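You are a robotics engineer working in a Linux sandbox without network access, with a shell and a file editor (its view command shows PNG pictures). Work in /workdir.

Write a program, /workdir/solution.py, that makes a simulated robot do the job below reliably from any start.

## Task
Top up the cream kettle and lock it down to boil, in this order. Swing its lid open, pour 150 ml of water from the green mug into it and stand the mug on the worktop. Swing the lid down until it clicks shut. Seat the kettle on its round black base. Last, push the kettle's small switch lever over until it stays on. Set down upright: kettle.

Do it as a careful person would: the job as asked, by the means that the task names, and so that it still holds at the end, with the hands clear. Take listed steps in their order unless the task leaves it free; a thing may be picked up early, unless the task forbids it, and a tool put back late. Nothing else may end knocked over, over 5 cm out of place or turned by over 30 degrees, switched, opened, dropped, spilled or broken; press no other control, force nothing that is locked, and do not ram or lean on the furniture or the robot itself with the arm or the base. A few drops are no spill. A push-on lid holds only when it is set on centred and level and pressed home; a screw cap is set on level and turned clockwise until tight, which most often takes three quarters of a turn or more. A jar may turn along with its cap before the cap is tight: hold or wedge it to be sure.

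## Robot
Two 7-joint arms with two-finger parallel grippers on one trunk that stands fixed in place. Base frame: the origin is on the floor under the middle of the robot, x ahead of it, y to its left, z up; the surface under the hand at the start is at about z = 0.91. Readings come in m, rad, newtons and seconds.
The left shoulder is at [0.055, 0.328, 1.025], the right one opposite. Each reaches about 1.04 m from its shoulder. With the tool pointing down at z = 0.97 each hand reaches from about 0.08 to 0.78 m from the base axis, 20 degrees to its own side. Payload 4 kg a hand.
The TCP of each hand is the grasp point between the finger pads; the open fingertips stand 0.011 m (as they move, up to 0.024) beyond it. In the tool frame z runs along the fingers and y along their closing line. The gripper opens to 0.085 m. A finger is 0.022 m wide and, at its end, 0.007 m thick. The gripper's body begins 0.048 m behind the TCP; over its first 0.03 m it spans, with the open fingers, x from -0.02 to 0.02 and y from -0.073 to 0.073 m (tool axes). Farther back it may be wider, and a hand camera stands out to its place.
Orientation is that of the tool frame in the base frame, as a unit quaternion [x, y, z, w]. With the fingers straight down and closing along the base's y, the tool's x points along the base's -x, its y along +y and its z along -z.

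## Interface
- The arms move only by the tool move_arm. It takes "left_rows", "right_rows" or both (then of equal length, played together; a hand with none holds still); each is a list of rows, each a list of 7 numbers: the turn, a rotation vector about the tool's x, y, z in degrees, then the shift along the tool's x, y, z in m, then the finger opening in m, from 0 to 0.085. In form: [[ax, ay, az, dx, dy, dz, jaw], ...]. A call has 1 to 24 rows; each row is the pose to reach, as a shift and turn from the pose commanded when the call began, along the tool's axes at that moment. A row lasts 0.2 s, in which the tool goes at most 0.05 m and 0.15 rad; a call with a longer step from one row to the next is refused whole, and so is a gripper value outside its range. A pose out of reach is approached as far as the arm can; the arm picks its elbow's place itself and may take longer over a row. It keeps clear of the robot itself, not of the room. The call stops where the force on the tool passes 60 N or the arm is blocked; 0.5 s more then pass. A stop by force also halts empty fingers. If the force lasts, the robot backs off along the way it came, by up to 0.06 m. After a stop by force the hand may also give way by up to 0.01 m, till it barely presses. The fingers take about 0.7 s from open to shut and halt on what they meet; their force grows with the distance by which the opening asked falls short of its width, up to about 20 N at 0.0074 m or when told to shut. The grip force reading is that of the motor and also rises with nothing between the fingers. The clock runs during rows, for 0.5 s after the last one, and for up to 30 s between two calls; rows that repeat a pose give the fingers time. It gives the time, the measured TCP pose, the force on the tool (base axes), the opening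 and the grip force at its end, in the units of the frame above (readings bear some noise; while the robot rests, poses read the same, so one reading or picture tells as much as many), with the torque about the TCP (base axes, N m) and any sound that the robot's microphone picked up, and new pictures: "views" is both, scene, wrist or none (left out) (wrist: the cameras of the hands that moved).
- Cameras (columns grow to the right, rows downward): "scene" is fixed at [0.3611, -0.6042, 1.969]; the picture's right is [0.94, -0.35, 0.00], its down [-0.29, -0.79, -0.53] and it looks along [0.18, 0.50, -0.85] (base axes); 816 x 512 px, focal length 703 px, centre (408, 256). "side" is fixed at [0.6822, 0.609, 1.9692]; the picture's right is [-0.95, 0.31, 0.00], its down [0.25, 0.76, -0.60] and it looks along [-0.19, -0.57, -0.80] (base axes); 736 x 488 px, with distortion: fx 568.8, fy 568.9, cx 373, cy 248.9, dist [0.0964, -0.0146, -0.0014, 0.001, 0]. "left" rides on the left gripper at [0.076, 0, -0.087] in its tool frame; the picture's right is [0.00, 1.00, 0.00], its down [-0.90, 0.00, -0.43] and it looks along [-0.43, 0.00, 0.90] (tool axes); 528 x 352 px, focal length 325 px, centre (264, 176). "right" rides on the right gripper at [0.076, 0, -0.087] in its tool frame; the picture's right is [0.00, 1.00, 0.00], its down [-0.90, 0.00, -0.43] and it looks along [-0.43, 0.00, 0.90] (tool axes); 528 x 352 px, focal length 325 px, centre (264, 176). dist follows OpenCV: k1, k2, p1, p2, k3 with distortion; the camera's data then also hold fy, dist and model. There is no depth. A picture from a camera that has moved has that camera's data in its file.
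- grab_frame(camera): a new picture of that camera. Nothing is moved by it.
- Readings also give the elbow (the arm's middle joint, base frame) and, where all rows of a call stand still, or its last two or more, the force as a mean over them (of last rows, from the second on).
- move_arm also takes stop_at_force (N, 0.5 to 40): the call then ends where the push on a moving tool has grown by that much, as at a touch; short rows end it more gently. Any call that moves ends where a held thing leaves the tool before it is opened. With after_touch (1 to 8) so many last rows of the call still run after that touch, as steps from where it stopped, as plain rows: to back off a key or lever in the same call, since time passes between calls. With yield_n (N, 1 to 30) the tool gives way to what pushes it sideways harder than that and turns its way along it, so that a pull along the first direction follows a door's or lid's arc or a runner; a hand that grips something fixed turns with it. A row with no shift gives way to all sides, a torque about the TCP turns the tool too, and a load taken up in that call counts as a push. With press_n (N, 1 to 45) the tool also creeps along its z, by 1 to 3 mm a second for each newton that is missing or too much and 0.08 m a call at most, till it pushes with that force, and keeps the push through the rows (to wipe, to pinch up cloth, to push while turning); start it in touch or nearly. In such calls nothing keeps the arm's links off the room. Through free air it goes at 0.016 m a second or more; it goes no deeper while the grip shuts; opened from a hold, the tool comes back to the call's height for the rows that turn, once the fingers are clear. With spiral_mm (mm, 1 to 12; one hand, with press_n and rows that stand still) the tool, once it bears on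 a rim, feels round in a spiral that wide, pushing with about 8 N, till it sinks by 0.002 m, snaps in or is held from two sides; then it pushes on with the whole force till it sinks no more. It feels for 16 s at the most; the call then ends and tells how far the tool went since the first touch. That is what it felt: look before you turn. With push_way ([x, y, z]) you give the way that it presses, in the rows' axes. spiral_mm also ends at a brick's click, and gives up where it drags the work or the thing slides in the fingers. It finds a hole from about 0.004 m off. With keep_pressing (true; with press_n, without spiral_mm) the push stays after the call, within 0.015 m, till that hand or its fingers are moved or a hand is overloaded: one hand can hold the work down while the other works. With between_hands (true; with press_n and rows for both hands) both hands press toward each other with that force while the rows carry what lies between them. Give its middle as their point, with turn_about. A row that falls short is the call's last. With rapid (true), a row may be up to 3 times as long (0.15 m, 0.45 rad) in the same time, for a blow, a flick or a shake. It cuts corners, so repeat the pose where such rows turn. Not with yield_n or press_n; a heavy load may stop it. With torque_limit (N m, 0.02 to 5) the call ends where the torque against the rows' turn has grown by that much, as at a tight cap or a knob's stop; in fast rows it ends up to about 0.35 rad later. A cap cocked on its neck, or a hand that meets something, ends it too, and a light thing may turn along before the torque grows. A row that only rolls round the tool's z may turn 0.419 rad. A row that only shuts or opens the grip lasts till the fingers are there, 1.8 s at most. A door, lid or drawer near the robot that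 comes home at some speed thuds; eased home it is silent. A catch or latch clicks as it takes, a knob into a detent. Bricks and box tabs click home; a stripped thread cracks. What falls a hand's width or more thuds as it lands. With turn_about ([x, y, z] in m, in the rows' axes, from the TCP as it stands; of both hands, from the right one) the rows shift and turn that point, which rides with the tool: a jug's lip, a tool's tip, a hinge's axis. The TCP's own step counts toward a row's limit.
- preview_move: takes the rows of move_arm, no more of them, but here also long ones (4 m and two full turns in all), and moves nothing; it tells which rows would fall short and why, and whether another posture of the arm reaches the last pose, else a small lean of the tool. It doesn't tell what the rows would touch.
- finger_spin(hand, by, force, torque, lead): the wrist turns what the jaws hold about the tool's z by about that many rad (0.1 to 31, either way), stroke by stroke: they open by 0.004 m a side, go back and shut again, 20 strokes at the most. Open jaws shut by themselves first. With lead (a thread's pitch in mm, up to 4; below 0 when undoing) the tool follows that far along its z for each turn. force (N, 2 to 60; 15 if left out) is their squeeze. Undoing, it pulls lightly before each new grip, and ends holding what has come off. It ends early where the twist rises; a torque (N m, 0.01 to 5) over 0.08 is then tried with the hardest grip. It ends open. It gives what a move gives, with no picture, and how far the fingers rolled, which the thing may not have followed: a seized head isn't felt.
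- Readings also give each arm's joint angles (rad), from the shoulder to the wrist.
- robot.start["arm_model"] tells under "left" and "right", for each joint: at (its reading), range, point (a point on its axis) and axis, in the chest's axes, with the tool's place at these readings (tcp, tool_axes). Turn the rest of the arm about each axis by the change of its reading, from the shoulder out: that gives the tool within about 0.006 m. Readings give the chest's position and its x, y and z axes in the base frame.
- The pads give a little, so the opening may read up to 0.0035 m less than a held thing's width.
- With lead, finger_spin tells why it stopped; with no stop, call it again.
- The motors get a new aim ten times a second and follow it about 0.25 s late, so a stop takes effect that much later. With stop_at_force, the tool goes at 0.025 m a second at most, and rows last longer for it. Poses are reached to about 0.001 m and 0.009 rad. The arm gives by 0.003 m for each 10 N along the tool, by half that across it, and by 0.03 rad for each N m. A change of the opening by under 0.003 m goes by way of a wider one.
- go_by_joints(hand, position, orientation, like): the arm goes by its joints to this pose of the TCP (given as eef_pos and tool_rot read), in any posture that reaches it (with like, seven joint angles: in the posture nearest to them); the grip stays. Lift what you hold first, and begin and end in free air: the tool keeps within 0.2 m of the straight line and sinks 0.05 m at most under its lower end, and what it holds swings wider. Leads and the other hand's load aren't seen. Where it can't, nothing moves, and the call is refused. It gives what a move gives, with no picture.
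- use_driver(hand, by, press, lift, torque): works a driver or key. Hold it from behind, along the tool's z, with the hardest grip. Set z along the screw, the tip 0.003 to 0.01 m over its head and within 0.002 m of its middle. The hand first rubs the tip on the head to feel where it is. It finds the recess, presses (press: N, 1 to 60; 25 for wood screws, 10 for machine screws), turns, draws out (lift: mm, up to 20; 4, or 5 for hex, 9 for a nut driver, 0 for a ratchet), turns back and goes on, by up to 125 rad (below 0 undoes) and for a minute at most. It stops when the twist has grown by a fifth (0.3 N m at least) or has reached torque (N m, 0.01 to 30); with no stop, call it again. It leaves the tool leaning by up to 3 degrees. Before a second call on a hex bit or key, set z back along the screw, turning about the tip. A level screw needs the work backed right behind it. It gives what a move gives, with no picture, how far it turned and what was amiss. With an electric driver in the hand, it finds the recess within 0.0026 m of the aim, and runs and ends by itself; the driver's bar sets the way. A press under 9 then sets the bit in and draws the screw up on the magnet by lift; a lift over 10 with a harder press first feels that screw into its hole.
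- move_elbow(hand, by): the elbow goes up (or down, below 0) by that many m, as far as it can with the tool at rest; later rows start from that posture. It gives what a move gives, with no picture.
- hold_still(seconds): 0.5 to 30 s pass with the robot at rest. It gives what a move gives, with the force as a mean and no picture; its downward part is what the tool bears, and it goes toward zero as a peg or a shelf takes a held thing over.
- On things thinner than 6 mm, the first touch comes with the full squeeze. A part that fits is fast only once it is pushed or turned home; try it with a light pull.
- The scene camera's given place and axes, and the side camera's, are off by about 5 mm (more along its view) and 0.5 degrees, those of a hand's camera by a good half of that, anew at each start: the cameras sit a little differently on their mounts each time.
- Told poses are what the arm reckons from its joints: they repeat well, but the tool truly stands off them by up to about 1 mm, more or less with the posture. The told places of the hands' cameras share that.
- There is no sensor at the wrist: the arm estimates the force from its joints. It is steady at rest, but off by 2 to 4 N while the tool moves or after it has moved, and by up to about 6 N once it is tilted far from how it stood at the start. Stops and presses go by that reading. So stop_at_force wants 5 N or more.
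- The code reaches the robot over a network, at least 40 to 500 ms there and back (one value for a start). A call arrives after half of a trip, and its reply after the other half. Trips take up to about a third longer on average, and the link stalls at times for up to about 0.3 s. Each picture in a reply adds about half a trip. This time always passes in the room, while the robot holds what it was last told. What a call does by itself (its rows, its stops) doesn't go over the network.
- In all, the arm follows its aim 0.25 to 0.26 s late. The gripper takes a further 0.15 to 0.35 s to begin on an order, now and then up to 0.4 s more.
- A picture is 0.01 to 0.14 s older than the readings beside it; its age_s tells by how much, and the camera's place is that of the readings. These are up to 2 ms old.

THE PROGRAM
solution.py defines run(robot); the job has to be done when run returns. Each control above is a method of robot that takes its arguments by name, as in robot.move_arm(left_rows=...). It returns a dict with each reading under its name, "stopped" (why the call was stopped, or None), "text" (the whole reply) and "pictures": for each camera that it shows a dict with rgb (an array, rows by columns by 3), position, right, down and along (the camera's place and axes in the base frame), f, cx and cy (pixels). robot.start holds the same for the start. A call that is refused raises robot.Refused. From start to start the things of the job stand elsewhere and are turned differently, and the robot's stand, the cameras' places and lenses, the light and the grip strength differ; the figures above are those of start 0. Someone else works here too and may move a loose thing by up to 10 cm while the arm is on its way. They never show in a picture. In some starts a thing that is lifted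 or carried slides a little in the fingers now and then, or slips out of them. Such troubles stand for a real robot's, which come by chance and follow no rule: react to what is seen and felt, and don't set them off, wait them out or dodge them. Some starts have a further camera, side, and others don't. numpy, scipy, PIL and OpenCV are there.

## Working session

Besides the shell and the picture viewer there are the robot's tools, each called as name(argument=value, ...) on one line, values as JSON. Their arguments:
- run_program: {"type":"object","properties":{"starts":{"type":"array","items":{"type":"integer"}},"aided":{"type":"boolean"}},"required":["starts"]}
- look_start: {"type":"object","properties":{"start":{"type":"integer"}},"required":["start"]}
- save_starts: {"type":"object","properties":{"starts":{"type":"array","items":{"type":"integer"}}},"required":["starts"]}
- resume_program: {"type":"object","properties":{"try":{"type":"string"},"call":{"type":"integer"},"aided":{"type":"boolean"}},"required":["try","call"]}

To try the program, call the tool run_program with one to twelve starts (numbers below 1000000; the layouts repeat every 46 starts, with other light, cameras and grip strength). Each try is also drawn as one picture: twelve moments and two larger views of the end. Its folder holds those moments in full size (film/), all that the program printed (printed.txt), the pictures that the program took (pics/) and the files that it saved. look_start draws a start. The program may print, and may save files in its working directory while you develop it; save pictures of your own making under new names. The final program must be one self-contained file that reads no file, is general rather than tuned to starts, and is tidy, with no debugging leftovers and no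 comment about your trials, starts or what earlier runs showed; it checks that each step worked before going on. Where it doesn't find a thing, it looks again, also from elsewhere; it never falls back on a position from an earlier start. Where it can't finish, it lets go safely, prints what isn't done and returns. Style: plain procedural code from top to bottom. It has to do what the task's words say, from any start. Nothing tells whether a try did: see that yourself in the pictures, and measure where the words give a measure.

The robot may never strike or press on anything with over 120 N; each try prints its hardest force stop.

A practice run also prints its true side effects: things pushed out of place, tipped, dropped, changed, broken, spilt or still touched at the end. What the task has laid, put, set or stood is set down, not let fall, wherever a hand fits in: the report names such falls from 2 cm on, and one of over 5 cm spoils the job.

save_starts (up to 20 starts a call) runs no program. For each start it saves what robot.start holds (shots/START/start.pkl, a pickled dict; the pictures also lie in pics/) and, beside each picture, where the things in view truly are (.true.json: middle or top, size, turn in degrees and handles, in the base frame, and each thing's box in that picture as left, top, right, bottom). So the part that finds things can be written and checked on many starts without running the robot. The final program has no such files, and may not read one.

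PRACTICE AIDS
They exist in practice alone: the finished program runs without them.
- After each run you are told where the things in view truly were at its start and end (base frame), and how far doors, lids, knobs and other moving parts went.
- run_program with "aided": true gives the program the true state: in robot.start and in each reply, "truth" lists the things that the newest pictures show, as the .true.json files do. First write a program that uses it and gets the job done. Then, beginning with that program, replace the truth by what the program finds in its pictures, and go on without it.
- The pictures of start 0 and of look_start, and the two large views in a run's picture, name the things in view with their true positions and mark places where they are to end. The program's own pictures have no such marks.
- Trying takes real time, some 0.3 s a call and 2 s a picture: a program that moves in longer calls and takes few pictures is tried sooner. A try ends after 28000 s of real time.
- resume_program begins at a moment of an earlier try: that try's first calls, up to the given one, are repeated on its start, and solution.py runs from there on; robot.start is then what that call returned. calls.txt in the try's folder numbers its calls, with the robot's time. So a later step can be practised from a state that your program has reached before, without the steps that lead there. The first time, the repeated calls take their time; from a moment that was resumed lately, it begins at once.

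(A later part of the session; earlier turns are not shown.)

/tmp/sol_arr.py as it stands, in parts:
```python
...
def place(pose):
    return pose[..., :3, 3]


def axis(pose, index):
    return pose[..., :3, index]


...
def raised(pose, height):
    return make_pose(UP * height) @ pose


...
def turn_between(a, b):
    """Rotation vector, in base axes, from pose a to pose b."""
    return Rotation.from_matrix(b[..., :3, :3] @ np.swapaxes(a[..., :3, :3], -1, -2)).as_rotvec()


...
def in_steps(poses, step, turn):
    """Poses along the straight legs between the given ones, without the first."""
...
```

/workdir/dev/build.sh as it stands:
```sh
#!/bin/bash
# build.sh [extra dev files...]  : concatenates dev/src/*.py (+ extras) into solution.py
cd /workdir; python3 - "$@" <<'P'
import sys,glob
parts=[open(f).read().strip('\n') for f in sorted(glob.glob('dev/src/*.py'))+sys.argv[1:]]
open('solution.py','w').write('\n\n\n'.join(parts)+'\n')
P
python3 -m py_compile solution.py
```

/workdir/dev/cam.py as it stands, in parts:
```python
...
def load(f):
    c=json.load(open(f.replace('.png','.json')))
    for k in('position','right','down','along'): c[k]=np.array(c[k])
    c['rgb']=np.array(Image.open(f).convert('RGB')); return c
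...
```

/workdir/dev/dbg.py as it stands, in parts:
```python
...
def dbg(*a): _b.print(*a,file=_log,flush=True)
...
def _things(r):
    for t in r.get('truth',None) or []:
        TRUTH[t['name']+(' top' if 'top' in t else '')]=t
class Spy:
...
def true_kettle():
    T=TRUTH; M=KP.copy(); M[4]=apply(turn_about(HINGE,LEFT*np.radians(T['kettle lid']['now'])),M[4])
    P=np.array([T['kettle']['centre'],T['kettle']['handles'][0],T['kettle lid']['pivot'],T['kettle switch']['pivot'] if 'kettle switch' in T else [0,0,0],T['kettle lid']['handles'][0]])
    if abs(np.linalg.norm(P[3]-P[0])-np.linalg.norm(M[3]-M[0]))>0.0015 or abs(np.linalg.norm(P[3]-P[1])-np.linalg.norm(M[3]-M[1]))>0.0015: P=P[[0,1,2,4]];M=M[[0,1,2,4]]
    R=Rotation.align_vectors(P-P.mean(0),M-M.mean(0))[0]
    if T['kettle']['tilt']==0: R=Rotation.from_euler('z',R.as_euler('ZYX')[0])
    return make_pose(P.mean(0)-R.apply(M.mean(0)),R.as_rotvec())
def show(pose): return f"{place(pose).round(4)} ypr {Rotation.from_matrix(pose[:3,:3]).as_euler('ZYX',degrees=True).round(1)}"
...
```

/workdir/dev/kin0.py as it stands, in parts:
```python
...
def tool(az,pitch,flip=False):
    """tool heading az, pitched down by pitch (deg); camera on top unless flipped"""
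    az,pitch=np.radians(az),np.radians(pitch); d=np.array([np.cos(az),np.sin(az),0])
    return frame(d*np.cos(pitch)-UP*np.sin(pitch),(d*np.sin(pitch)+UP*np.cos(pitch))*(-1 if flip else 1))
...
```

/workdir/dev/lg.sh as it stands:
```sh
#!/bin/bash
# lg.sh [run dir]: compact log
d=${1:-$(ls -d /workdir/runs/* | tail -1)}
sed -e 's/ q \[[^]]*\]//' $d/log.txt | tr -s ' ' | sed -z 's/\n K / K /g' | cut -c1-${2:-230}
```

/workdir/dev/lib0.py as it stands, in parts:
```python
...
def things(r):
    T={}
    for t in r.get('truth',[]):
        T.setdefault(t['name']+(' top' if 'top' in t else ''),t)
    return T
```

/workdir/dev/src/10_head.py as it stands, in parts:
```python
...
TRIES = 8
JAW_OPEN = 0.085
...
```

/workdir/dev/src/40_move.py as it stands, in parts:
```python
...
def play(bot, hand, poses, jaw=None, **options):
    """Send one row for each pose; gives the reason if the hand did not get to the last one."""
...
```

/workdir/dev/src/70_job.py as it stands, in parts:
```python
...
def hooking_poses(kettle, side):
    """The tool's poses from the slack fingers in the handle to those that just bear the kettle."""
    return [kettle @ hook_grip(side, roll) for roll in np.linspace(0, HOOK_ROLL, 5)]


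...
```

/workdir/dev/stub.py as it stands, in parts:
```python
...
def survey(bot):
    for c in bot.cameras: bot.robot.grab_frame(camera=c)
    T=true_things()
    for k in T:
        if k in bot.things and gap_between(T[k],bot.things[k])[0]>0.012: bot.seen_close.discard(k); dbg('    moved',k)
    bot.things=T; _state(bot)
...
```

```bash
cd /workdir; dev/lg.sh "" 170 | sed 's/ T \[[^]]*\]//' | head -90
```

```text
 #1 3.1 (5) go swing<rest l [0.3752, 0.3059, 1.2797] F [-1.1, -1.3, -1.8] w 0.085 0.0 dq 0.01
 #2 5.3 (8) go swing<rest l [0.4071, 0.4409, 1.3417] F [-0.8, -1.5, 0.4] w 0.085 0.1 dq 0.04
 #3 11.2 (18) go swing<rest r [0.4032, -0.7397, 1.2579] F [-0.2, -1.0, 3.1] w 0.085 0.1 dq 0.05
 #4 18.5 (29) go swing<rest r [0.4072, -0.4404, 1.3415] F [-1.2, -1.1, 3.2] w 0.085 0.0 dq 0.05 K [ 0.6243 -0.2729 0.91 ] ypr [-111.2 0. 0. ] lid -0
 #9 23.9 (44) mo set_jaw<begin r [0.4072, -0.4404, 1.3416] F [-0.76, -1.55, 3.72] w 0.085 0.1
 #10 26.9 (49) go swing<swing r [0.437, -0.0948, 1.3834] F [-1.6, -0.2, 2.4] w 0.085 0.0 dq 0.01
 #11 29.7 (53) go swing<swing r [0.4688, 0.1646, 1.1343] F [-1.2, 0.2, 2.5] w 0.085 0.1 dq 0.01 K [ 0.6243 -0.2729 0.91 ] ypr [-111.2 0. 0. ] lid -
 #13 34.7 (63) mo feel<reach r [0.4657, 0.1767, 1.0473] F [-0.7, 1.3, 1.5] w 0.085 0.0 K [ 0.6243 -0.2729 0.91 ] ypr [-111.2 0. 0. ] lid -0.0 sw -0.
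 #15 38.9 (71) mo feel<reach r [0.4597, 0.2059, 0.9833] F [-1.3, 1.1, 2.1] w 0.085 0.0
 #16 41.0 (75) mo set_jaw<pinch r [0.4596, 0.2056, 0.9839] F [-1.31, 2.13, 1.03] w 0.078 29.8
 gauge [0.0001 0.0014 0.0045] [-1.2677 0.8049] ml 215.51325603626591 [ 0.0343 -0.0319] truth [0.447, 0.22, 0.957] 0 exp [0.4469 0.2196 0.9573]
 #18 43.4 (83) mo carry_mug<shift_mug r [0.4596, 0.2055, 0.9983] F [-1.0, 1.0, -6.1] w 0.078 29.4
 #19 49.0 (98) mo carry_mug<shift_mug r [0.5298, 0.1802, 0.9985] F [-1.5, -1.3, -1.1] w 0.078 29.9
 #20 50.0 (102) mo carry_mug<shift_mug r [0.5302, 0.1804, 0.9988] F [-0.4, -0.7, -0.3] w 0.078 30.1
 #21 51.5 (105) mo carry_mug<stand_mug r [0.5301, 0.1804, 0.9988] F [-0.61, -0.54, -1.09] w 0.078 29.6
 gauge [ 0.0015 -0.002 0.0043] [0.6904 1.2787] ml 207.8163540349707 [ 0.0358 -0.0374] truth [0.543, 0.193, 0.972] 0 exp [0.5446 0.1926 0.9723]
 #23 53.5 (111) mo feel<stand_mug r [0.5299, 0.1803, 0.9877] F [-0.6, -2.1, -1.4] w 0.078 30.3
 #24 56.0 (117) mo feel<stand_mug r [0.5301, 0.1802, 0.9842] F [-1.6, -0.7, -0.6] w 0.078 29.7 stopped in row 6 (right hand): the force on the tool 
 #25 57.2 (120) mo set_jaw<let_go r [0.5302, 0.1802, 0.9845] F [-1.67, -1.32, 1.14] w 0.085 0.1
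 #26 60.0 (125) mo let_go<stand_back r [0.4929, 0.1733, 1.1255] F [-0.6, -1.1, 2.1] w 0.085 0.0
 #27 66.3 (136) go swing<rest r [0.407, -0.4403, 1.3416] F [-0.5, -0.8, 4.1] w 0.085 0.0 dq 0.05 K [ 0.6243 -0.2729 0.91 ] ypr [-111.2 0. 0. ] lid -
 #32 72.2 (152) mo set_jaw<begin r [0.4071, -0.4402, 1.3416] F [-1.33, 0.26, 3.99] w 0.0452 0.1
 #33 76.1 (159) go swing<swing r [0.4353, -0.2529, 1.3939] F [0.6, -3.5, 5.1] w 0.0452 0.0 dq 0.01
 #34 79.9 (165) go swing<swing r [0.5958, -0.2872, 1.2783] F [-1.8, 2.7, 1.8] w 0.0452 0.0 dq 0.04 K [ 0.6243 -0.2729 0.91 ] ypr [-111.2 0. 0. ] li
 #36 84.9 (174) mo feel<reach r [0.6061, -0.2787, 1.1918] F [-2.3, -0.4, 4.0] w 0.0452 0.1 K [ 0.6243 -0.2729 0.91 ] ypr [-111.2 0. 0. ] lid -0.0 sw
 #38 88.3 (180) mo feel<reach r [0.6237, -0.2653, 1.1461] F [-2.2, -0.1, 4.4] w 0.0452 0.1
 #39 90.2 (184) mo set_jaw<pinch r [0.6239, -0.2656, 1.1462] F [-1.47, -0.91, 5.22] w 0.0238 29.8
 #40 93.4 (192) mo swing_lid<open_lid r [0.5942, -0.3506, 1.1907] F [-0.7, 2.5, 5.0] w 0.0238 29.3
 #41 95.5 (197) mo feel<swing_lid r [0.5913, -0.3578, 1.1888] F [1.8, 2.5, 6.0] w 0.0238 29.8
 #42 98.1 (202) mo set_jaw<let_go r [0.5922, -0.356, 1.1888] F [-0.48, -0.41, 0.43] w 0.0456 0.0
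 #43 100.8 (207) mo let_go<swing_lid r [0.5584, -0.4433, 1.2571] F [0.0, -0.3, 0.9] w 0.0456 0.0 K [ 0.6228 -0.2724 0.91 ] ypr [-110. 0. 0.] lid 82.
 #45 104.0 (214) go swing<rest r [0.5335, -0.3938, 1.3055] F [-1.8, 1.3, 1.3] w 0.0456 0.1 dq 0.01
 #46 107.8 (221) go swing<swing r [0.431, -0.2649, 1.3872] F [0.4, -1.5, 2.0] w 0.0456 0.0 dq 0.01
 #47 111.6 (229) go swing<swing r [0.4073, -0.4403, 1.3411] F [-1.7, -1.6, 1.7] w 0.0456 0.1 dq 0.04 K [ 0.6228 -0.2724 0.91 ] ypr [-110. 0. 0.] lid
 #52 115.5 (240) mo set_jaw<begin r [0.4071, -0.4401, 1.3413] F [-1.17, -0.95, 0.91] w 0.085 0.0
 #53 124.2 (254) go swing<begin r [0.4365, 0.0498, 1.1249] F [0.0, -2.2, 4.6] w 0.085 0.0 dq 0.02
 #54 127.3 (261) go swing<begin r [0.4368, 0.1882, 1.0684] F [0.4, -3.6, 5.2] w 0.085 0.0 dq 0.03 K [ 0.6228 -0.2724 0.91 ] ypr [-110. 0. 0.] lid 82.
 #56 131.8 (270) mo feel<reach r [0.4644, 0.1848, 0.9969] F [0.9, -2.6, 4.1] w 0.085 0.0 K [ 0.6228 -0.2724 0.91 ] ypr [-110. 0. 0.] lid 82.0 sw 0.0
 #58 136.0 (280) mo feel<reach r [0.5295, 0.1797, 0.9712] F [-1.5, -2.7, 3.4] w 0.085 0.1
 #59 137.9 (283) mo set_jaw<pinch r [0.5296, 0.1799, 0.9715] F [-1.76, -2.98, 4.52] w 0.078 29.9
 gauge [ 0. -0.0011 0.0054] [-2.7252 -3.8656] ml 192.4225500323803 [ 0.0344 -0.0382] truth [0.544, 0.191, 0.957] 0 exp [0.5441 0.1922 0.9581]
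 #61 143.6 (298) mo carry_mug<pour r [0.5299, 0.1804, 1.1963] F [-0.3, -1.7, -0.4] w 0.078 29.9
 #66 151.3 (320) mo carry_mug<pour r [0.5977, -0.1084, 1.1974] F [0.4, -0.2, -1.6] w 0.078 29.4
 #67 155.2 (329) mo carry_mug<pour r [0.6288, -0.2445, 1.1969] F [0.0, 0.3, -0.9] w 0.078 29.6
 #68 157.6 (335) ho pause<pour r [0.6288, -0.2442, 1.1969] F [0.08, -0.38, -1.21] w 0.078 29.7
 gauge [-0.0014 -0.0021 0.0059] [-0.2732 -0.2196] ml 203.19821283419355 [ 0.0353 -0.0364] truth [0.647, -0.248, 1.183] 0 exp [ 0.6474 -0.2483 1.1835]
 #70 159.7 (341) mo carry_mug<pour r [0.6288, -0.2442, 1.1969] F [-0.17, -0.35, -1.72] w 0.078 29.3
 #71 162.0 (345) ho pause<pour r [0.6288, -0.2442, 1.1969] F [-0.1, -0.31, -1.11] w 0.078 29.9
 gauge [-0.0015 -0.002 0.0057] [-0.4748 -0.4481] ml 203.19821283419355 [ 0.0353 -0.0365] truth [0.647, -0.248, 1.183] 0 exp [ 0.6474 -0.2483 1.1835]
 #73 164.2 (351) mo carry_mug<pour r [0.6288, -0.2442, 1.1969] F [-0.09, 0.26, -0.85] w 0.078 30.0
 #74 166.6 (356) ho pause<pour r [0.6288, -0.2442, 1.1969] F [0.15, 0.24, -0.77] w 0.078 30.0
 gauge [-0.0015 -0.0019 0.0058] [-0.6265 -0.4421] ml 203.19821283419355 [ 0.0353 -0.0364] truth [0.647, -0.248, 1.183] 0 exp [ 0.6474 -0.2483 1.1835]
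 #76 168.6 (361) mo carry_mug<pour r [0.6288, -0.2442, 1.1969] F [0.45, 0.19, -1.23] w 0.078 29.5
 #77 171.0 (366) ho pause<pour r [0.6288, -0.2442, 1.1969] F [0.59, 0.06, -1.27] w 0.078 29.9
 gauge [-0.0015 -0.0019 0.0057] [-0.5525 -0.5022] ml 203.19821283419355 [ 0.0352 -0.0365] truth [0.647, -0.248, 1.183] 0 exp [ 0.6474 -0.2483 1.1835]
 #79 173.1 (371) mo carry_mug<pour r [0.6288, -0.2442, 1.1969] F [-0.04, 0.32, -1.4] w 0.078 29.6
 #80 178.8 (387) mo carry_mug<pour r [0.5612, 0.0441, 1.1967] F [0.6, -3.4, -0.6] w 0.078 29.0
 #81 182.6 (395) mo carry_mug<pour r [0.5298, 0.1799, 1.1964] F [0.2, -3.1, -1.1] w 0.078 29.8
 #82 187.4 (404) mo carry_mug<stand_mug r [0.5296, 0.1802, 0.9854] F [0.2, -2.7, 2.0] w 0.078 29.7
 gauge [-0.0005 -0.0013 0.006 ] [-2.0603 -3.9183] ml 193.9619304326393 [ 0.0357 -0.0397] truth [0.544, 0.192, 0.972] 0 exp [0.5442 0.1923 0.9719]
 #84 189.6 (409) mo feel<stand_mug r [0.5297, 0.1806, 0.9748] F [1.4, -2.2, 2.1] w 0.078 30.1
 #85 191.9 (413) mo feel<stand_mug r [0.5296, 0.1806, 0.9713] F [0.0, -3.2, 3.6] w 0.078 30.0 stopped in row 6 (right hand): the force on the tool ch
 #86 193.3 (415) mo set_jaw<let_go r [0.5297, 0.1807, 0.9717] F [0.11, -3.03, 5.31] w 0.085 0.0
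 #87 195.9 (418) mo let_go<stand_back r [0.4463, 0.1878, 1.0651] F [-0.4, -1.0, 3.3] w 0.085 0.1
 #88 201.1 (425) go swing<rest r [0.4393, -0.3364, 1.3192] F [0.1, 1.8, 2.7] w 0.085 0.1 dq 0.12
 #89 207.9 (432) go swing<rest r [0.4074, -0.4404, 1.3417] F [-0.7, -2.1, 1.8] w 0.085 0.0 dq 0.04 K [ 0.6228 -0.2724 0.91 ] ypr [-110. 0. 0.] lid 82
 #94 211.1 (441) mo set_jaw<begin r [0.4073, -0.4401, 1.3417] F [-0.9, -2.2, 1.36] w 0.085 0.0
 #95 219.7 (454) go swing<begin r [0.4343, 0.053, 1.1244] F [-0.6, -1.6, 2.8] w 0.085 0.1 dq 0.03
 #96 222.8 (461) go swing<begin r [0.4369, 0.1896, 1.0681] F [0.1, -1.6, 5.2] w 0.085 0.1 dq 0.01 K [ 0.6228 -0.2724 0.91 ] ypr [-110. 0. 0.] lid 82.
 #98 227.3 (469) mo feel<reach r [0.4653, 0.1864, 0.9973] F [-0.8, -2.8, 5.2] w 0.085 0.0 K [ 0.6228 -0.2724 0.91 ] ypr [-110. 0. 0.] lid 82.0 sw 0.0
 #100 231.5 (477) mo feel<reach r [0.53, 0.1792, 0.9706] F [-1.3, -2.7, 4.0] w 0.085 0.1
 #101 233.8 (482) mo set_jaw<pinch r [0.5292, 0.1802, 0.9707] F [-1.25, -2.45, 4.91] w 0.078 30.0
 gauge [ 0.0004 -0.0027 0.0066] [0.2528 0.5106] ml 205.50728343458212 [ 0.0338 -0.0342] truth [0.544, 0.191, 0.957] 0 exp [0.544 0.1922 0.9573]
 #103 239.4 (495) mo carry_mug<pour r [0.5296, 0.1798, 1.1966] F [-0.5, -1.9, -3.4] w 0.078 29.8
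 #108 247.1 (512) mo carry_mug<pour r [0.5968, -0.1079, 1.1967] F [-0.1, 1.1, -0.9] w 0.078 29.6
 #109 251.0 (520) mo carry_mug<pour r [0.6293, -0.2441, 1.1963] F [2.1, 0.9, -1.4] w 0.078 30.2
 #110 253.3 (524) ho pause<pour r [0.6292, -0.2439, 1.1965] F [2.95, 0.8, -1.7] w 0.078 29.7
 gauge [-0.0007 -0.0026 0.0065] [-0.1397 0.5367] ml 203.19821283419355 [ 0.0352 -0.0363] truth [0.648, -0.248, 1.183] 0 exp [ 0.6477 -0.248 1.183 ]
 #112 255.5 (529) mo carry_mug<pour r [0.6292, -0.2439, 1.1965] F [2.74, 1.63, -2.08] w 0.078 29.5
 #113 257.8 (532) ho pause<pour r [0.6292, -0.2439, 1.1965] F [2.76, 1.93, -2.39] w 0.078 30.1
 gauge [-0.001 -0.0025 0.0064] [-0.3959 -0.1014] ml 203.19821283419355 [ 0.0352 -0.0363] truth [0.648, -0.248, 1.183] 0 exp [ 0.6477 -0.248 1.183 ]
 #115 260.1 (537) mo carry_mug<pour r [0.6292, -0.2439, 1.1965] F [2.62, 1.2, -2.02] w 0.078 29.7
 #116 262.4 (540) ho pause<pour r [0.6292, -0.2439, 1.1965] F [2.38, 1.52, -1.84] w 0.078 29.3
 gauge [-0.0009 -0.0026 0.0065] [-0.1425 0.2516] ml 203.19821283419355 [ 0.0352 -0.0363] truth [0.648, -0.248, 1.183] 0 exp [ 0.6477 -0.248 1.183 ]
 #118 264.6 (544) mo carry_mug<pour r [0.6292, -0.2439, 1.1965] F [2.58, 1.23, -2.03] w 0.078 29.6
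 #119 267.0 (548) ho pause<pour r [0.6292, -0.2439, 1.1965] F [2.44, 1.39, -2.15] w 0.078 30.3
 gauge [-0.0008 -0.0026 0.0065] [-0.0155 0.3809] ml 203.19821283419355 [ 0.0352 -0.0362] truth [0.648, -0.248, 1.183] 0 exp [ 0.6477 -0.248 1.183 ]
 #121 269.1 (552) mo carry_mug<pour r [0.6292, -0.2439, 1.1965] F [2.44, 1.34, -1.87] w 0.078 29.6
 #122 274.7 (563) mo carry_mug<pour r [0.5614, 0.0443, 1.1965] F [1.1, -2.9, -2.2] w 0.078 29.7
 #123 278.6 (571) mo carry_mug<pour r [0.5294, 0.18, 1.1969] F [0.4, -5.3, -0.4] w 0.078 29.6
```

```bash
cd /workdir; sed -n 88,91p runs/012_start13/calls.txt | cut -c1-150; cat > dev/spyrun.py <<'E'
_run=run; _wake=wake; PRESET={}; MAXFAIL=[2]
def wake(robot):
    bot=_wake(robot); vars(bot).update(PRESET); return bot
def print(*a,**k):
    _b.print(*a,**k); dbg('PRINT',*a)
    if str(a[0]).startswith('Could not'):
        MAXFAIL[0]-=1
        if MAXFAIL[0]<0: raise KeyboardInterrupt
def run(robot):
    try: _run(Spy(robot))
    except KeyboardInterrupt: _b.print('dev abort')
E
cat > /tmp/p.py <<'E'
PRESET.update(poured=150); TRIES=2
E
dev/build.sh dev/dbg.py dev/stub.py dev/spyrun.py /tmp/p.py
```

```text
88 201.1 s go_by_joints
89 207.9 s go_by_joints
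90 208.2 s grab_frame
91 208.7 s grab_frame
```

resume_program(try="012_start13", call=89, aided=true)

```text
start 13: the program ran to its end; ended at 357 s after 51 calls; force stops 0; side effects: none; picture: runs/013_start13/film.png
truly, at the start (base frame, m): kettle lid middle [0.623, -0.276, 1.109], turned to -0.0 degrees (shut 0.0, open 82.0); mug middle [0.447, 0.22, 0.957], turned 132.0 degrees; kettle middle [0.613, -0.302, 1.008], turned -111.0 degrees; left kitchen unit worktop top [0.588, -0.097, 0.91], turned -90.0 degrees; kettle base top [0.642, 0.0, 0.927], turned -64.0 degrees; kettle switch middle [0.514, -0.29, 0.932], turned to -0.0 degrees (shut 0.0, open 14.0); microwave power dial middle [0.41, 0.427, 1.044], turned to 180.0 degrees (shut 0.0, open 180.0); microwave timer dial middle [0.41, 0.427, 0.947], turned to 0.0 degrees (shut 0.0, open 300.0); microwave door middle [0.438, 0.656, 0.991], turned to 0.0 degrees (shut 0.0, open 100.0)
truly, at the end (base frame, m): kettle lid middle [0.623, -0.276, 1.109], turned to -0.0 degrees (shut 0.0, open 82.0); mug middle [0.544, 0.192, 0.957], turned 39.0 degrees; kettle middle [0.613, -0.302, 1.008], turned -110.0 degrees; left kitchen unit worktop top [0.588, -0.097, 0.91], turned -90.0 degrees; kettle base top [0.642, 0.0, 0.927], turned -64.0 degrees; kettle switch middle [0.514, -0.292, 0.932], turned to 0.0 degrees (shut 0.0, open 14.0); microwave power dial middle [0.41, 0.427, 1.044], turned to 180.0 degrees (shut 0.0, open 180.0); microwave timer dial middle [0.41, 0.427, 0.947], turned to 0.0 degrees (shut 0.0, open 300.0); microwave door middle [0.438, 0.656, 0.991], turned to 0.0 degrees (shut 0.0, open 100.0)
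truly, parts that move: kettle lid turns from 0 (shut) to 82 (open) degrees: -0 at the start, -0 to 82 on the way, -0 at the end; kettle switch turns from 0 (shut) to 14 (open) degrees: -0 at the start, -0 to -0 on the way, 0 at the end; microwave power dial turns from 0 (shut) to 180 (open) degrees: 180 at the start, 180 to 180 on the way, 180 at the end; microwave timer dial turns from 0 (shut) to 300 (open) degrees: 0 at the start, 0 to 0 on the way, 0 at the end; microwave door turns from 0 (shut) to 100 (open) degrees: 0 at the start, 0 to 0 on the way, 0 at the end; tap spout turns from 0 (shut) to 60 (open) degrees: 0 at the start, 0 to 0 on the way, 0 at the end
Could not seat the kettle: the left hand was stopped: stopped in row 19 (left hand): the arm was blocked (hand on something outside); the commanded pose is now the measured one
Could not seat the kettle: the left hand was stopped: stopped in row 19 (left hand): the arm was blocked (hand on something outside); the commanded pose is now the measured one
Not done: seat the kettle, switch it on
```

```bash
cd /workdir; dev/lg.sh "" 210 | sed 's/ T \[[^]]*\]//' | head -50
```

```text
 K [ 0.6228 -0.2724 0.91 ] ypr [-110. 0. 0.] lid 82.0 sw 0.0 M [0.544, 0.192, 0.957] 39.0 0
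 #1 210.3 (3) mo set_jaw<begin r [0.4071, -0.4408, 1.3416] F [-0.66, -1.92, 1.55] w 0.0452 0.0
 #2 215.9 (9) go swing<begin r [0.5223, -0.3188, 1.615] F [-2.0, -1.2, 3.3] w 0.0452 0.1 dq 0.05
 #3 219.6 (14) go swing<begin r [0.5652, -0.4316, 1.2592] F [-0.8, 0.5, 0.6] w 0.0452 0.1 dq 0.04 K [ 0.6228 -0.2724 0.91 ] ypr [-110. 0. 0.] lid 82.0 sw 0.0 M [0.544, 0.192, 0.957] 39.0 0
 #5 223.9 (20) mo feel<reach r [0.5759, -0.4033, 1.1947] F [0.2, -0.2, 3.3] w 0.0452 0.0 K [ 0.6228 -0.2724 0.91 ] ypr [-110. 0. 0.] lid 82.0 sw 0.0 M [0.544, 0.192, 0.957] 39.0 0
 #7 227.5 (24) mo feel<reach r [0.5919, -0.3567, 1.188] F [-1.3, -2.5, 1.9] w 0.0452 0.0
 #8 229.2 (27) mo set_jaw<pinch r [0.5917, -0.357, 1.1882] F [-0.99, -1.87, 2.65] w 0.0238 29.5
 #9 234.5 (36) mo swing_lid<shut_lid r [0.6194, -0.2656, 1.1523] F [-1.5, -3.2, 2.9] w 0.0238 29.9
 #10 236.3 (39) mo feel<swing_lid r [0.6207, -0.2611, 1.1469] F [-1.9, -5.9, 7.0] w 0.0238 30.1 heard: click
 #11 238.2 (42) mo set_jaw<let_go r [0.6207, -0.261, 1.1469] F [-1.11, -2.46, 2.84] w 0.0456 0.1
 #12 241.0 (45) mo let_go<swing_lid r [0.5825, -0.2643, 1.2851] F [-2.3, -1.9, 1.1] w 0.0456 0.1 K [ 0.6238 -0.2713 0.91 ] ypr [-109.9 0. 0. ] lid -0.0 sw 0.0 M [0.544, 0.192, 0.957] 39.0 
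 #14 248.1 (54) go swing<rest r [0.4067, -0.4401, 1.3416] F [-2.4, -1.4, 2.3] w 0.0456 0.0 dq 0.04 K [ 0.6238 -0.2713 0.91 ] ypr [-109.9 0. 0. ] lid -0.0 sw 0.0 M [0.544, 0.192, 0.957] 39.
 #15 251.0 (58) mo set_jaw<begin l [0.4073, 0.4405, 1.3416] F [-0.99, 0.94, 0.14] w 0.085 0.1
 #16 255.6 (63) go swing<begin l [0.5689, 0.0425, 1.1039] F [1.1, 0.2, 0.8] w 0.085 0.2 dq 0.01 K [ 0.6238 -0.2713 0.91 ] ypr [-109.9 0. 0. ] lid -0.0 sw 0.0 M [0.544, 0.192, 0.957] 39.0 0
 #18 259.4 (70) mo set_jaw<begin l [0.5691, 0.0425, 1.1035] F [0.92, 0.32, 0.58] w 0.0605 0.0
 #19 263.0 (74) go swing<swing l [0.5197, -0.0982, 1.0525] F [1.8, -0.2, -0.5] w 0.0605 0.1 dq 0.0
 #20 266.1 (78) go swing<swing l [0.4129, -0.2827, 1.1353] F [1.4, -0.1, -0.7] w 0.0605 0.1 dq 0.02
 #21 269.0 (81) go swing<begin l [0.5129, -0.328, 1.0797] F [0.0, -0.4, 1.7] w 0.0605 0.1 dq 0.02 K [ 0.6238 -0.2713 0.91 ] ypr [-109.9 0. 0. ] lid -0.0 sw 0.0 M [0.544, 0.192, 0.957] 39.0 
 #23 273.1 (87) mo feel<reach l [0.5418, -0.3377, 1.02] F [-1.5, -0.6, 1.8] w 0.0605 0.1 K [ 0.6238 -0.2713 0.91 ] ypr [-109.9 0. 0. ] lid -0.0 sw 0.0 M [0.544, 0.192, 0.957] 39.0 0
 #25 277.2 (93) mo feel<reach l [0.5977, -0.3586, 1.02] F [-1.9, -0.5, -0.1] w 0.0605 0.0
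 #26 278.6 (95) mo set_jaw<seat_kettle l [0.5973, -0.3585, 1.0206] F [-1.51, -0.28, -0.3] w 0.085 0.0
 #27 283.8 (104) mo seat_kettle l [0.5997, -0.3608, 1.0264] F [0.5, -0.1, -4.8] w 0.085 0.0 stopped in row 19 (left hand): the arm was blocked (hand on something outside); the commanded po
 #28 285.0 (106) mo seat_kettle l [0.5966, -0.3597, 1.0258] F [2.4, -2.6, -2.6] w 0.085 0.0
 #29 288.8 (113) mo seat_kettle l [0.5962, -0.3577, 1.0197] F [0.0, 1.1, 4.0] w 0.085 0.1
PRINT Could not seat the kettle: the left hand was stopped: stopped in row 19 (left hand): the arm was blocked (hand on something outside); the commanded pose is now the measured one
 #30 291.0 (116) mo set_jaw<let_go l [0.5964, -0.3579, 1.0189] F [0.61, 0.03, 2.26] w 0.0601 0.1
 #31 293.7 (120) mo let_go<stand_back l [0.5112, -0.3287, 1.0796] F [1.3, 0.9, 0.2] w 0.0601 0.0
 #32 296.8 (125) go swing<rest l [0.2999, -0.3805, 1.2702] F [0.3, 0.3, -0.9] w 0.0601 0.0 dq 0.02
 #33 300.7 (130) go swing<swing l [0.5234, 0.1448, 1.3678] F [0.7, -1.7, -0.7] w 0.0601 0.1 dq 0.07
 #34 304.4 (135) go swing<swing l [0.4068, 0.4407, 1.3414] F [1.0, -0.8, 0.0] w 0.0601 0.0 dq 0.04 K [ 0.6236 -0.2719 0.91 ] ypr [-109.4 0. 0. ] lid -0.0 sw 0.0 M [0.544, 0.192, 0.957] 39.0
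 #35 309.6 (145) mo set_jaw<begin l [0.4069, 0.4404, 1.3415] F [0.5, -0.37, 0.19] w 0.0601 0.0
 #36 314.7 (151) go swing<swing l [0.5516, 0.229, 1.3537] F [0.8, -1.3, -0.4] w 0.0601 0.1 dq 0.01
 #37 319.1 (157) go swing<swing l [0.5129, -0.33, 1.2194] F [0.4, -0.1, 0.7] w 0.0601 0.1 dq 0.01
 #38 321.1 (160) go swing<begin l [0.5137, -0.3289, 1.0794] F [0.5, -0.6, 0.4] w 0.0601 0.2 dq 0.0 K [ 0.6236 -0.2719 0.91 ] ypr [-109.4 0. 0. ] lid -0.0 sw 0.0 M [0.544, 0.192, 0.957] 39.0
 #40 325.2 (167) mo feel<reach l [0.542, -0.3389, 1.0196] F [0.2, -0.7, 3.2] w 0.0601 0.1 K [ 0.6236 -0.2719 0.91 ] ypr [-109.4 0. 0. ] lid -0.0 sw 0.0 M [0.544, 0.192, 0.957] 39.0 0
 #42 329.2 (173) mo feel<reach l [0.5986, -0.3594, 1.0197] F [-0.1, 1.3, 1.5] w 0.0601 0.0
 #43 330.6 (175) mo set_jaw<seat_kettle l [0.5984, -0.3595, 1.0204] F [-0.49, 1.7, 1.04] w 0.0846 0.0
 #44 335.8 (183) mo seat_kettle l [0.6005, -0.3613, 1.0265] F [0.3, 0.9, -5.2] w 0.0846 0.1 stopped in row 19 (left hand): the arm was blocked (hand on something outside); the commanded po
 #45 336.9 (185) mo seat_kettle l [0.5965, -0.3609, 1.0258] F [3.2, -3.0, -3.5] w 0.0846 0.1
 #46 340.7 (192) mo seat_kettle l [0.5963, -0.3596, 1.0199] F [0.2, -1.1, 3.7] w 0.0846 0.1
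PRINT Could not seat the kettle: the left hand was stopped: stopped in row 19 (left hand): the arm was blocked (hand on something outside); the commanded pose is now the measured one
 #47 343.1 (195) mo set_jaw<let_go l [0.5963, -0.3597, 1.0191] F [0.16, -0.61, 0.78] w 0.0608 0.0
 #48 345.7 (199) mo let_go<stand_back l [0.5117, -0.3314, 1.08] F [0.1, 0.2, -0.3] w 0.0608 0.0
 #49 348.9 (203) go swing<rest l [0.3004, -0.3831, 1.2695] F [-0.2, 0.4, -1.4] w 0.0605 0.0 dq 0.02
 #50 352.7 (207) go swing<swing l [0.5219, 0.1413, 1.3678] F [1.1, -2.2, 1.2] w 0.0605 0.0 dq 0.06
 #51 356.5 (211) go swing<swing l [0.4069, 0.4404, 1.3417] F [-0.4, -1.4, -1.7] w 0.0608 0.0 dq 0.04 K [ 0.6234 -0.272 0.91 ] ypr [-109.4 0. 0. ] lid -0.0 sw 0.0 M [0.544, 0.192, 0.957] 39
PRINT Not done: seat the kettle, switch it on
```

View /workdir/runs/013_start13/film.png

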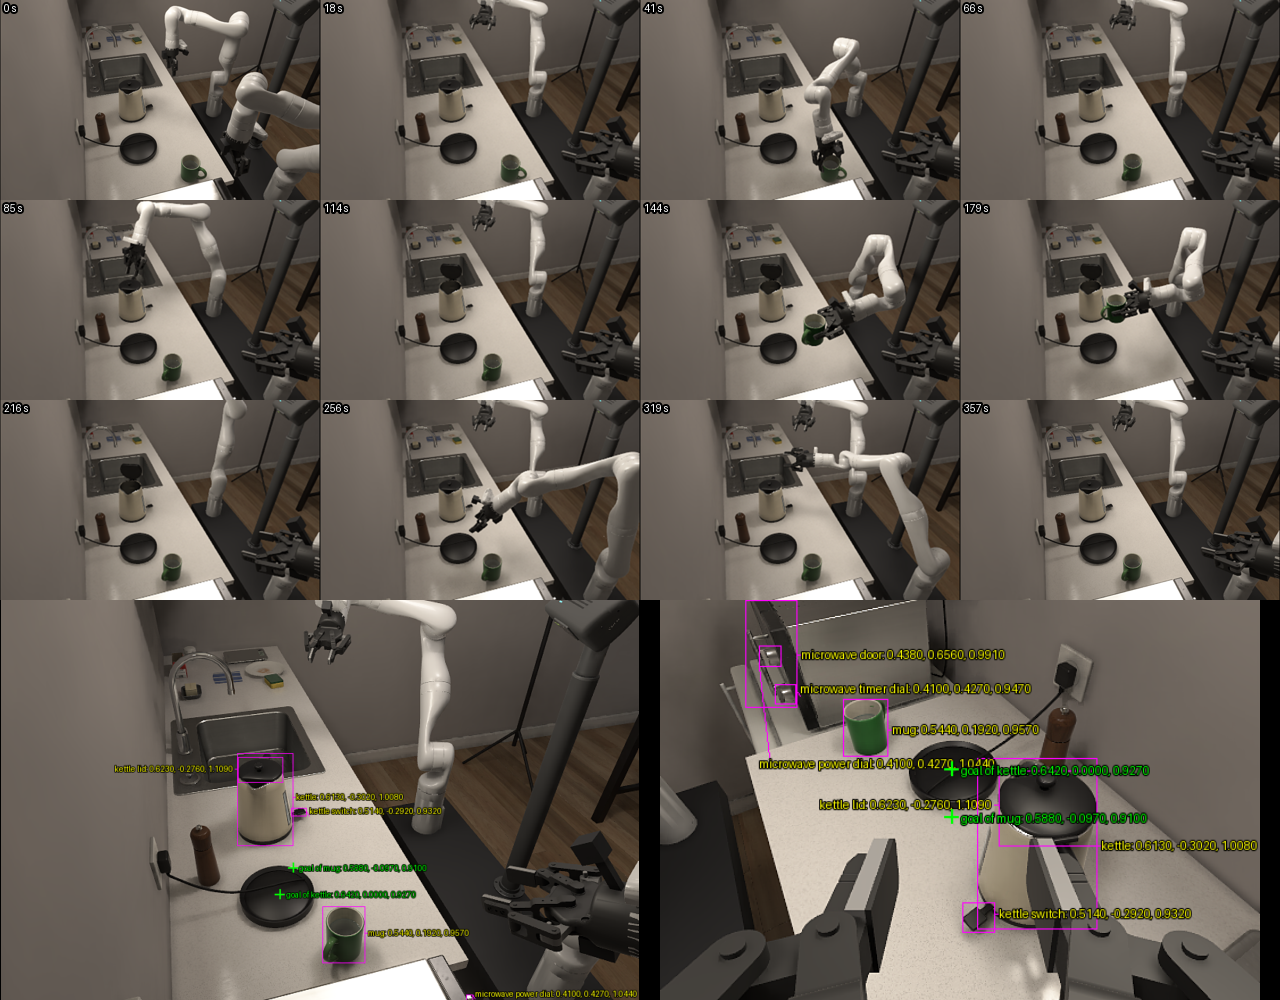

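```bash
cd /workdir; grep -n "#2[6-9] \|#4[3-4] " runs/013_start13/log.txt | cut -c1-330; ls runs; grep -l "hook\|HOOK" runs/*/solution.py runs/*/*.py 2>/dev/null; grep -c blocked runs/*/log.txt; cat dev/e3.py | head -50
```

```text
28:  #26 278.6 (95) mo set_jaw<seat_kettle l [0.5973, -0.3585, 1.0206] F [-1.51, -0.28, -0.3] T [0.27, 0.14, 0.14] w 0.085 0.0 q [1.19, 1.13, 0.04, 1.08, 2.04, 0.97, -0.79]
29:  #27 283.8 (104) mo seat_kettle l [0.5997, -0.3608, 1.0264] F [0.5, -0.1, -4.8] T [-0.61, 0.26, 0.17] w 0.085 0.0 q [1.2, 1.11, 0.07, 1.06, 2.0, 0.92, -0.56] stopped in row 19 (left hand): the arm was blocked (hand on something outside); the commanded pose is now the measured one
30:  #28 285.0 (106) mo seat_kettle l [0.5966, -0.3597, 1.0258] F [2.4, -2.6, -2.6] T [-0.79, 0.35, 0.1] w 0.085 0.0 q [1.21, 1.12, 0.08, 1.08, 2.02, 0.94, -0.6]
31:  #29 288.8 (113) mo seat_kettle l [0.5962, -0.3577, 1.0197] F [0.0, 1.1, 4.0] T [0.27, 0.4, 0.04] w 0.085 0.1 q [1.2, 1.12, 0.06, 1.09, 2.04, 0.96, -0.77]
47:  #43 330.6 (175) mo set_jaw<seat_kettle l [0.5984, -0.3595, 1.0204] F [-0.49, 1.7, 1.04] T [0.19, 0.18, -0.2] w 0.0846 0.0 q [1.18, 1.13, 0.03, 1.07, 2.04, 0.97, -0.78]
48:  #44 335.8 (183) mo seat_kettle l [0.6005, -0.3613, 1.0265] F [0.3, 0.9, -5.2] T [-0.46, 0.25, 0.18] w 0.0846 0.1 q [1.2, 1.12, 0.06, 1.05, 1.99, 0.94, -0.55] stopped in row 19 (left hand): the arm was blocked (hand on something outside); the commanded pose is now the measured one
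003_start0
004_start0
005_start0
006_start0
007_start0
008_start20
009_start8
010_start5
011_start5
012_start13
013_start13
runs/012_start13/solution.py
runs/013_start13/solution.py
runs/012_start13/solution.py
runs/013_start13/solution.py
runs/005_start0/log.txt:0
runs/006_start0/log.txt:1
runs/007_start0/log.txt:22
runs/008_start20/log.txt:0
runs/009_start8/log.txt:0
runs/010_start5/log.txt:0
runs/011_start5/log.txt:0
runs/012_start13/log.txt:0
runs/013_start13/log.txt:4
def k6(tag=''): dbg('      K',tag,show(true_kettle()))
def G_(*a,**k): assert glide(*a,**k),'glide'
def run(robot):
    bot=wake(Spy(robot)); bot.things=true_things(); robot=bot.robot
    K=bot.things['kettle']; k6()
    opts=[]
    for h in HANDS:
        for side in(1,-1):
            G=K@pose_along([0.085,0,0.179],side*LEFT,AHEAD); P=turn_about(place(G),axis(K,1)*0.7)@G
            c,q,_=rate_paths(bot,h,[[backed(G,0.08),G,raised(P,0.03),raised(G,-0.07),raised(backed(G,0.08),-0.07)]],surroundings(bot,h,['kettle']),hand_balls(0.05))
            opts.append((c[0],h,side,q[0],G))
    c,h,side,q,G=min(opts,key=lambda o:o[0]); assert c<9,'plan'; print(round(c,1),h,end=' ')
    set_jaw(bot,h,0.05)
    assert go_to(bot,h,backed(G,0.08),q),'route'; k6()
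    G_(bot,h,[G],views='wrist',speed=0.06); k6()
    set_jaw(bot,h,0); k6()
    for a,dz in[(10,0.004),(20,0.01),(20,0.03),(25,0.03),(30,0.03),(40,0.03)]:
        P=raised(turn_about(place(G),axis(K,1)*np.radians(a))@G,dz)
        G_(bot,h,[P],speed=0.025,spin=0.15); k6((a,dz))
    note(bot,robot.hold_still(seconds=5)); k6(); robot.grab_frame(camera='side'); robot.grab_frame(camera=h)
    G_(bot,h,[backed(P,0.05)],speed=0.05); k6(); G_(bot,h,[P],speed=0.05); k6()
    G_(bot,h,[raised(P,-0.02),G],speed=0.025,spin=0.25); k6()
    set_jaw(bot,h,0.05); G_(bot,h,[backed(G,0.08)]); k6()
    K=true_kettle(); G=K@pose_along([0.091,0,0.110],side*LEFT,AHEAD)
    G_(bot,h,[backed(G,0.08),G],0.06,views='wrist',speed=0.06); k6()
    set_jaw(bot,h,0.085); k6()
    for a,dz in[(5,0.005),(10,0.01),(15,0.02),(15,0.04),(20,0.04)]:
        P=raised(turn_about(place(G),axis(K,1)*np.radians(a))@G,dz)
        G_(bot,h,[P],speed=0.025,spin=0.15); k6((a,dz))
    note(bot,robot.hold_still(seconds=5)); k6(); robot.grab_frame(camera='side'); robot.grab_frame(camera=h)
    G_(bot,h,[backed(P,0.05)],speed=0.05); k6(); G_(bot,h,[P],speed=0.05); k6()
```

```bash
cd /workdir; dev/lg.sh runs/008_start20 200 | tail -16; grep -h -o "blocked ([^)]*)" runs/*/log.txt | sort | uniq -c; grep -B1 -m2 blocked runs/007_start0/log.txt | cut -c1-200;  grep -B2 -m2 blocked runs/006_start0/log.txt | cut -c1-200
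```

```text
 #14 29.9 mo G_ r [0.6035, -0.2346, 1.1197] F [-0.6, -1.4, -6.1] T [-0.53, 1.5, -0.12] w 0.038 20.8 K [ 0.7019 -0.2834 0.9535] ypr [163.1 4.9 5. ]
 #15 31.9 mo G_ r [0.6236, -0.1892, 1.1188] F [-1.4, -4.5, -9.3] T [-0.23, 1.3, -0.09] w 0.038 20.6 K [ 0.7212 -0.2383 0.9524] ypr [162.7 4.7 5.1]
 #16 36.4 mo G_ r [0.6232, -0.1883, 1.091] F [0.4, -0.1, -0.3] T [-0.68, -0.29, 0.04] w 0.0272 20.7 K [ 0.7064 -0.2197 0.9112] ypr [160.2 -1.3 -0.1]
 #17 39.1 mo set_jaw r [0.6234, -0.1884, 1.0901] F [-0.49, -0.98, 4.82] T [-0.85, 0.23, 0.06] w 0.0508 0.0
 #18 40.5 mo G_ r [0.59, -0.2612, 1.0896] F [-1.1, -1.7, 5.5] T [-0.61, 0.28, -0.11] w 0.0508 0.0 K [ 0.7068 -0.22 0.91 ] ypr [160.6 0. 0. ]
 #19 43.9 mo G_ r [0.6204, -0.1896, 1.0195] F [-0.6, -1.0, 6.0] T [-0.89, 0.16, -0.08] w 0.0607 0.1 K [ 0.7068 -0.22 0.91 ] ypr [160.6 0. 0. ]
 #20 45.4 mo set_jaw r [0.6207, -0.1901, 1.0201] F [0.25, -0.79, 6.88] T [-0.95, 0.2, 0.08] w 0.0848 0.0 K [ 0.7068 -0.22 0.91 ] ypr [160.6 0. 0. ]
 #21 46.7 mo G_ r [0.6214, -0.1903, 1.0236] F [2.4, -1.4, 2.0] T [-0.63, 0.32, -0.05] w 0.0855 0.1 K (5, 0.005) [ 0.7052 -0.2193 0.91 ] ypr [160.7 0. 0. ]
 #22 48.1 mo G_ r [0.62, -0.1898, 1.0278] F [-2.0, -0.9, -4.7] T [-0.29, 0.45, -0.18] w 0.0853 0.0 K (10, 0.01) [ 0.7044 -0.2192 0.91 ] ypr [159.8 0. 0. ]
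 #23 49.5 mo G_ r [0.6209, -0.19, 1.037] F [-1.6, -2.6, -8.0] T [-0.38, 1.19, -0.22] w 0.084 0.1 K (15, 0.02) [ 0.7117 -0.2201 0.92 ] ypr [160.8 3.2 -0.2]
 #24 51.2 mo G_ r [0.6214, -0.1902, 1.0575] F [-1.0, -1.9, -10.8] T [-0.23, 1.12, -0.18] w 0.084 0.0 K (15, 0.04) [ 0.7117 -0.2203 0.9406] ypr [161. 2.9 -0.1]
 #25 52.6 mo G_ r [0.6212, -0.1897, 1.0568] F [-1.0, -3.0, -9.6] T [-0.24, 1.16, -0.12] w 0.084 0.0 K (20, 0.04) [ 0.7207 -0.2239 0.9483] ypr [160.6 7.9 0.2]
 #26 58.3 ho l [0.3744, 0.3352, 1.1295] F [-0.77, 0.39, -1.78] T [-0.01, -0.16, 0.02] w 0.0853 0.1
 #26 58.3 ho r [0.6212, -0.1897, 1.0568] F [-1.57, -3.1, -9.88] T [-0.24, 1.12, -0.19] w 0.084 0.0 K [ 0.7205 -0.2239 0.9482] ypr [160.4 7.8 0.1]
 #29 60.9 mo G_ r [0.6039, -0.2368, 1.0571] F [0.5, -0.6, -9.1] T [-0.25, 1.12, 0.08] w 0.084 0.2 K [ 0.7043 -0.27 0.9491] ypr [160.6 8.2 -0.3]
 #30 62.7 mo G_ r [0.6213, -0.1893, 1.0565] F [-2.3, -1.8, -8.5] T [-0.35, 1.27, -0.19] w 0.084 0.1 K [ 0.721 -0.2236 0.9482] ypr [159.5 8. -0.7]
      4 blocked (hand on something outside)
     22 blocked (upper arm on something outside)
      K  [ 0.6035 -0.1498  0.91  ] ypr [-175.7    0.     0. ]
  #4 9.8 mo  r [0.5181, -0.1674, 1.0895] F [-1.3, -5.1, -0.2] T [0.14, 0.08, -0.34] w 0.0256 19.9 q [2.24, -1.69, 1.21, 1.6, 0.35, 1.09, 2.73] the right upper arm leant on something, up to 65 N stoppe
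      K (5, 0.002) [ 0.6042 -0.1529  0.91  ] ypr [-176.2    0.     0. ]
  #5 11.3 mo  r [0.5174, -0.1693, 1.0895] F [-1.9, -3.8, 1.0] T [0.06, 0.15, -0.52] w 0.0268 20.2 q [2.24, -1.7, 1.19, 1.6, 0.36, 1.11, 2.77] the right upper arm leant on something, up to 65 N stopped
     K6  [ 0.611  -0.0521  0.9178] yaw,pitch,roll [147.8  -5.1  -3.2] lid -0.0
 t 84.6 right [0.5264, 0.0178, 1.0453] F [5.8, -12.6, 39.1] T [-6.59, -6.01, 0.17] w 0.086 20.0 q [-0.14, 0.918, -0.848, 2.386, 0.298, -1.354, 2.506] None []
 t 85.8 right [0.5035, 0.0062, 1.0361] F [1.4, -2.8, 1.1] T [-0.73, -0.29, 0.11] w 0.0796 8.2 q [-0.154, 0.951, -0.84, 2.464, 0.337, -1.426, 2.646] stopped in row 2 (right hand): the arm was blocked; 
```

```bash
cd /workdir; grep -n "278.6\|277.2" runs/013_start13/calls.txt; head -3 runs/013_start13/calls.txt; cat > dev/e7.py <<'E'
def run(robot):
    bot=wake(Spy(robot)); survey(bot); h='left'; K=bot.things['kettle']; side=int(np.sign(axis(bot.tool[h],2)@axis(K,1))); bot.jaw[h]=JAW_OPEN
    def go(poses,speed=0.025,spin=0.15,rep=0,**k):
        r=play(bot,h,in_steps([bot.aim[h],*poses],0.2*speed,0.2*spin)+[poses[-1]]*rep,**k)
        dbg('      err',(place(bot.tool[h])-place(poses[-1])).round(4),turn_between(poses[-1],bot.tool[h]).round(3),'K',show(true_kettle())); return r
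    H=hooking_poses(K,side); top=raised(H[-1],0.045)
    dbg('A')
    for p in H+[raised(H[-1],0.005),raised(H[-1],0.01),top]: go([p])
    go([raised(top,0.06)]); go([top]); go(H[::-1])
    dbg('B'); go(H+[raised(H[-1],0.01)],rep=4); go(H[::-1])
    dbg('C'); go(H+[top],stop_at_force=35); go(H[::-1])
    dbg('D'); go(H); go([top]); go(H[::-1])
E
dev/build.sh dev/dbg.py dev/stub.py dev/e7.py
```

```text
114:114 277.2 s move_arm
115:115 278.6 s move_arm
1 3.1 s go_by_joints
2 5.3 s go_by_joints
3 11.2 s go_by_joints
```

resume_program(try="013_start13", call=115, aided=true)

```text
start 13: the program crashed; ended at 279 s after 0 calls; force stops 0; side effects: kettle is still touched; picture: runs/014_start13/film.png
truly, at the start (base frame, m): kettle lid middle [0.623, -0.276, 1.109], turned to -0.0 degrees (shut 0.0, open 82.0); mug middle [0.447, 0.22, 0.957], turned 132.0 degrees; kettle middle [0.613, -0.302, 1.008], turned -111.0 degrees; left kitchen unit worktop top [0.588, -0.097, 0.91], turned -90.0 degrees; kettle base top [0.642, 0.0, 0.927], turned -64.0 degrees; kettle switch middle [0.514, -0.29, 0.932], turned to -0.0 degrees (shut 0.0, open 14.0); microwave power dial middle [0.41, 0.427, 1.044], turned to 180.0 degrees (shut 0.0, open 180.0); microwave timer dial middle [0.41, 0.427, 0.947], turned to 0.0 degrees (shut 0.0, open 300.0); microwave door middle [0.438, 0.656, 0.991], turned to 0.0 degrees (shut 0.0, open 100.0)
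truly, at the end (base frame, m): kettle lid middle [0.623, -0.275, 1.109], turned to -0.0 degrees (shut 0.0, open 82.0); mug middle [0.544, 0.192, 0.957], turned 39.0 degrees; kettle middle [0.613, -0.301, 1.008], turned -110.0 degrees; left kitchen unit worktop top [0.588, -0.097, 0.91], turned -90.0 degrees; kettle base top [0.642, 0.0, 0.927], turned -64.0 degrees; kettle switch middle [0.514, -0.291, 0.932], turned to 0.0 degrees (shut 0.0, open 14.0); pepper mill middle [0.798, -0.11, 1.0], turned 90.0 degrees; plug middle [0.822, -0.58, 0.926], turned -90.0 degrees; kettle base cord middle [0.724, -0.015, 0.966]; kettle base middle [0.642, 0.0, 0.921], turned 116.0 degrees; kettle base plug middle [0.888, -0.02, 1.08], turned -90.0 degrees
truly, parts that move: kettle lid turns from 0 (shut) to 82 (open) degrees: -0 at the start, -0 to 82 on the way, -0 at the end; kettle switch turns from 0 (shut) to 14 (open) degrees: -0 at the start, -0 to -0 on the way, 0 at the end; microwave power dial turns from 0 (shut) to 180 (open) degrees: 180 at the start, 180 to 180 on the way, 180 at the end; microwave timer dial turns from 0 (shut) to 300 (open) degrees: 0 at the start, 0 to 0 on the way, 0 at the end; microwave door turns from 0 (shut) to 100 (open) degrees: 0 at the start, 0 to 0 on the way, 0 at the end; tap spout turns from 0 (shut) to 60 (open) degrees: 0 at the start, 0 to 0 on the way, 0 at the end
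Traceback (most recent call last):
  File "solution.py", line 1254, in run
    bot=wake(Spy(robot)); survey(bot); h='left'; K=bot.things['kettle']; side=int(np.sign(axis(bot.tool[h],2)@axis(K,1))); bot.jaw[h]=JAW_OPEN
                          ~~~~~~^^^^^
  File "solution.py", line 1234, in survey
    T=true_things()
  File "solution.py", line 1221, in true_things
    C=np.array(T['microwave power dial']['centre'])-[0.36,0.527,0]+[0.228,0.3785,0]
               ~^^^^^^^^^^^^^^^^^^^^^^^^
KeyError: 'microwave power dial'
```

```bash
cd /workdir; sed -e 's/ q \[[^]]*\]//' runs/014*/log.txt | tr -s ' ' | sed -z 's/\n err/ err/g' | sed 's/; the commanded pose is now the measured one//; s/mo go l \[[^,]*,[^,]*,//' | cut -c1-260
```

```text
(no output)
```

```bash
cd /workdir; cat >> dev/dbg.py <<'E'
def preload(s):
    import json
    for c in['left','right','side','scene']: _things(dict(truth=json.load(open(f'/workdir/shots/{s}/pics/000_{c}.true.json'))['things']))
E
sed -i '1i preload(13)' dev/e7.py; dev/build.sh dev/dbg.py dev/stub.py dev/e7.py
```

```text
(no output)
```

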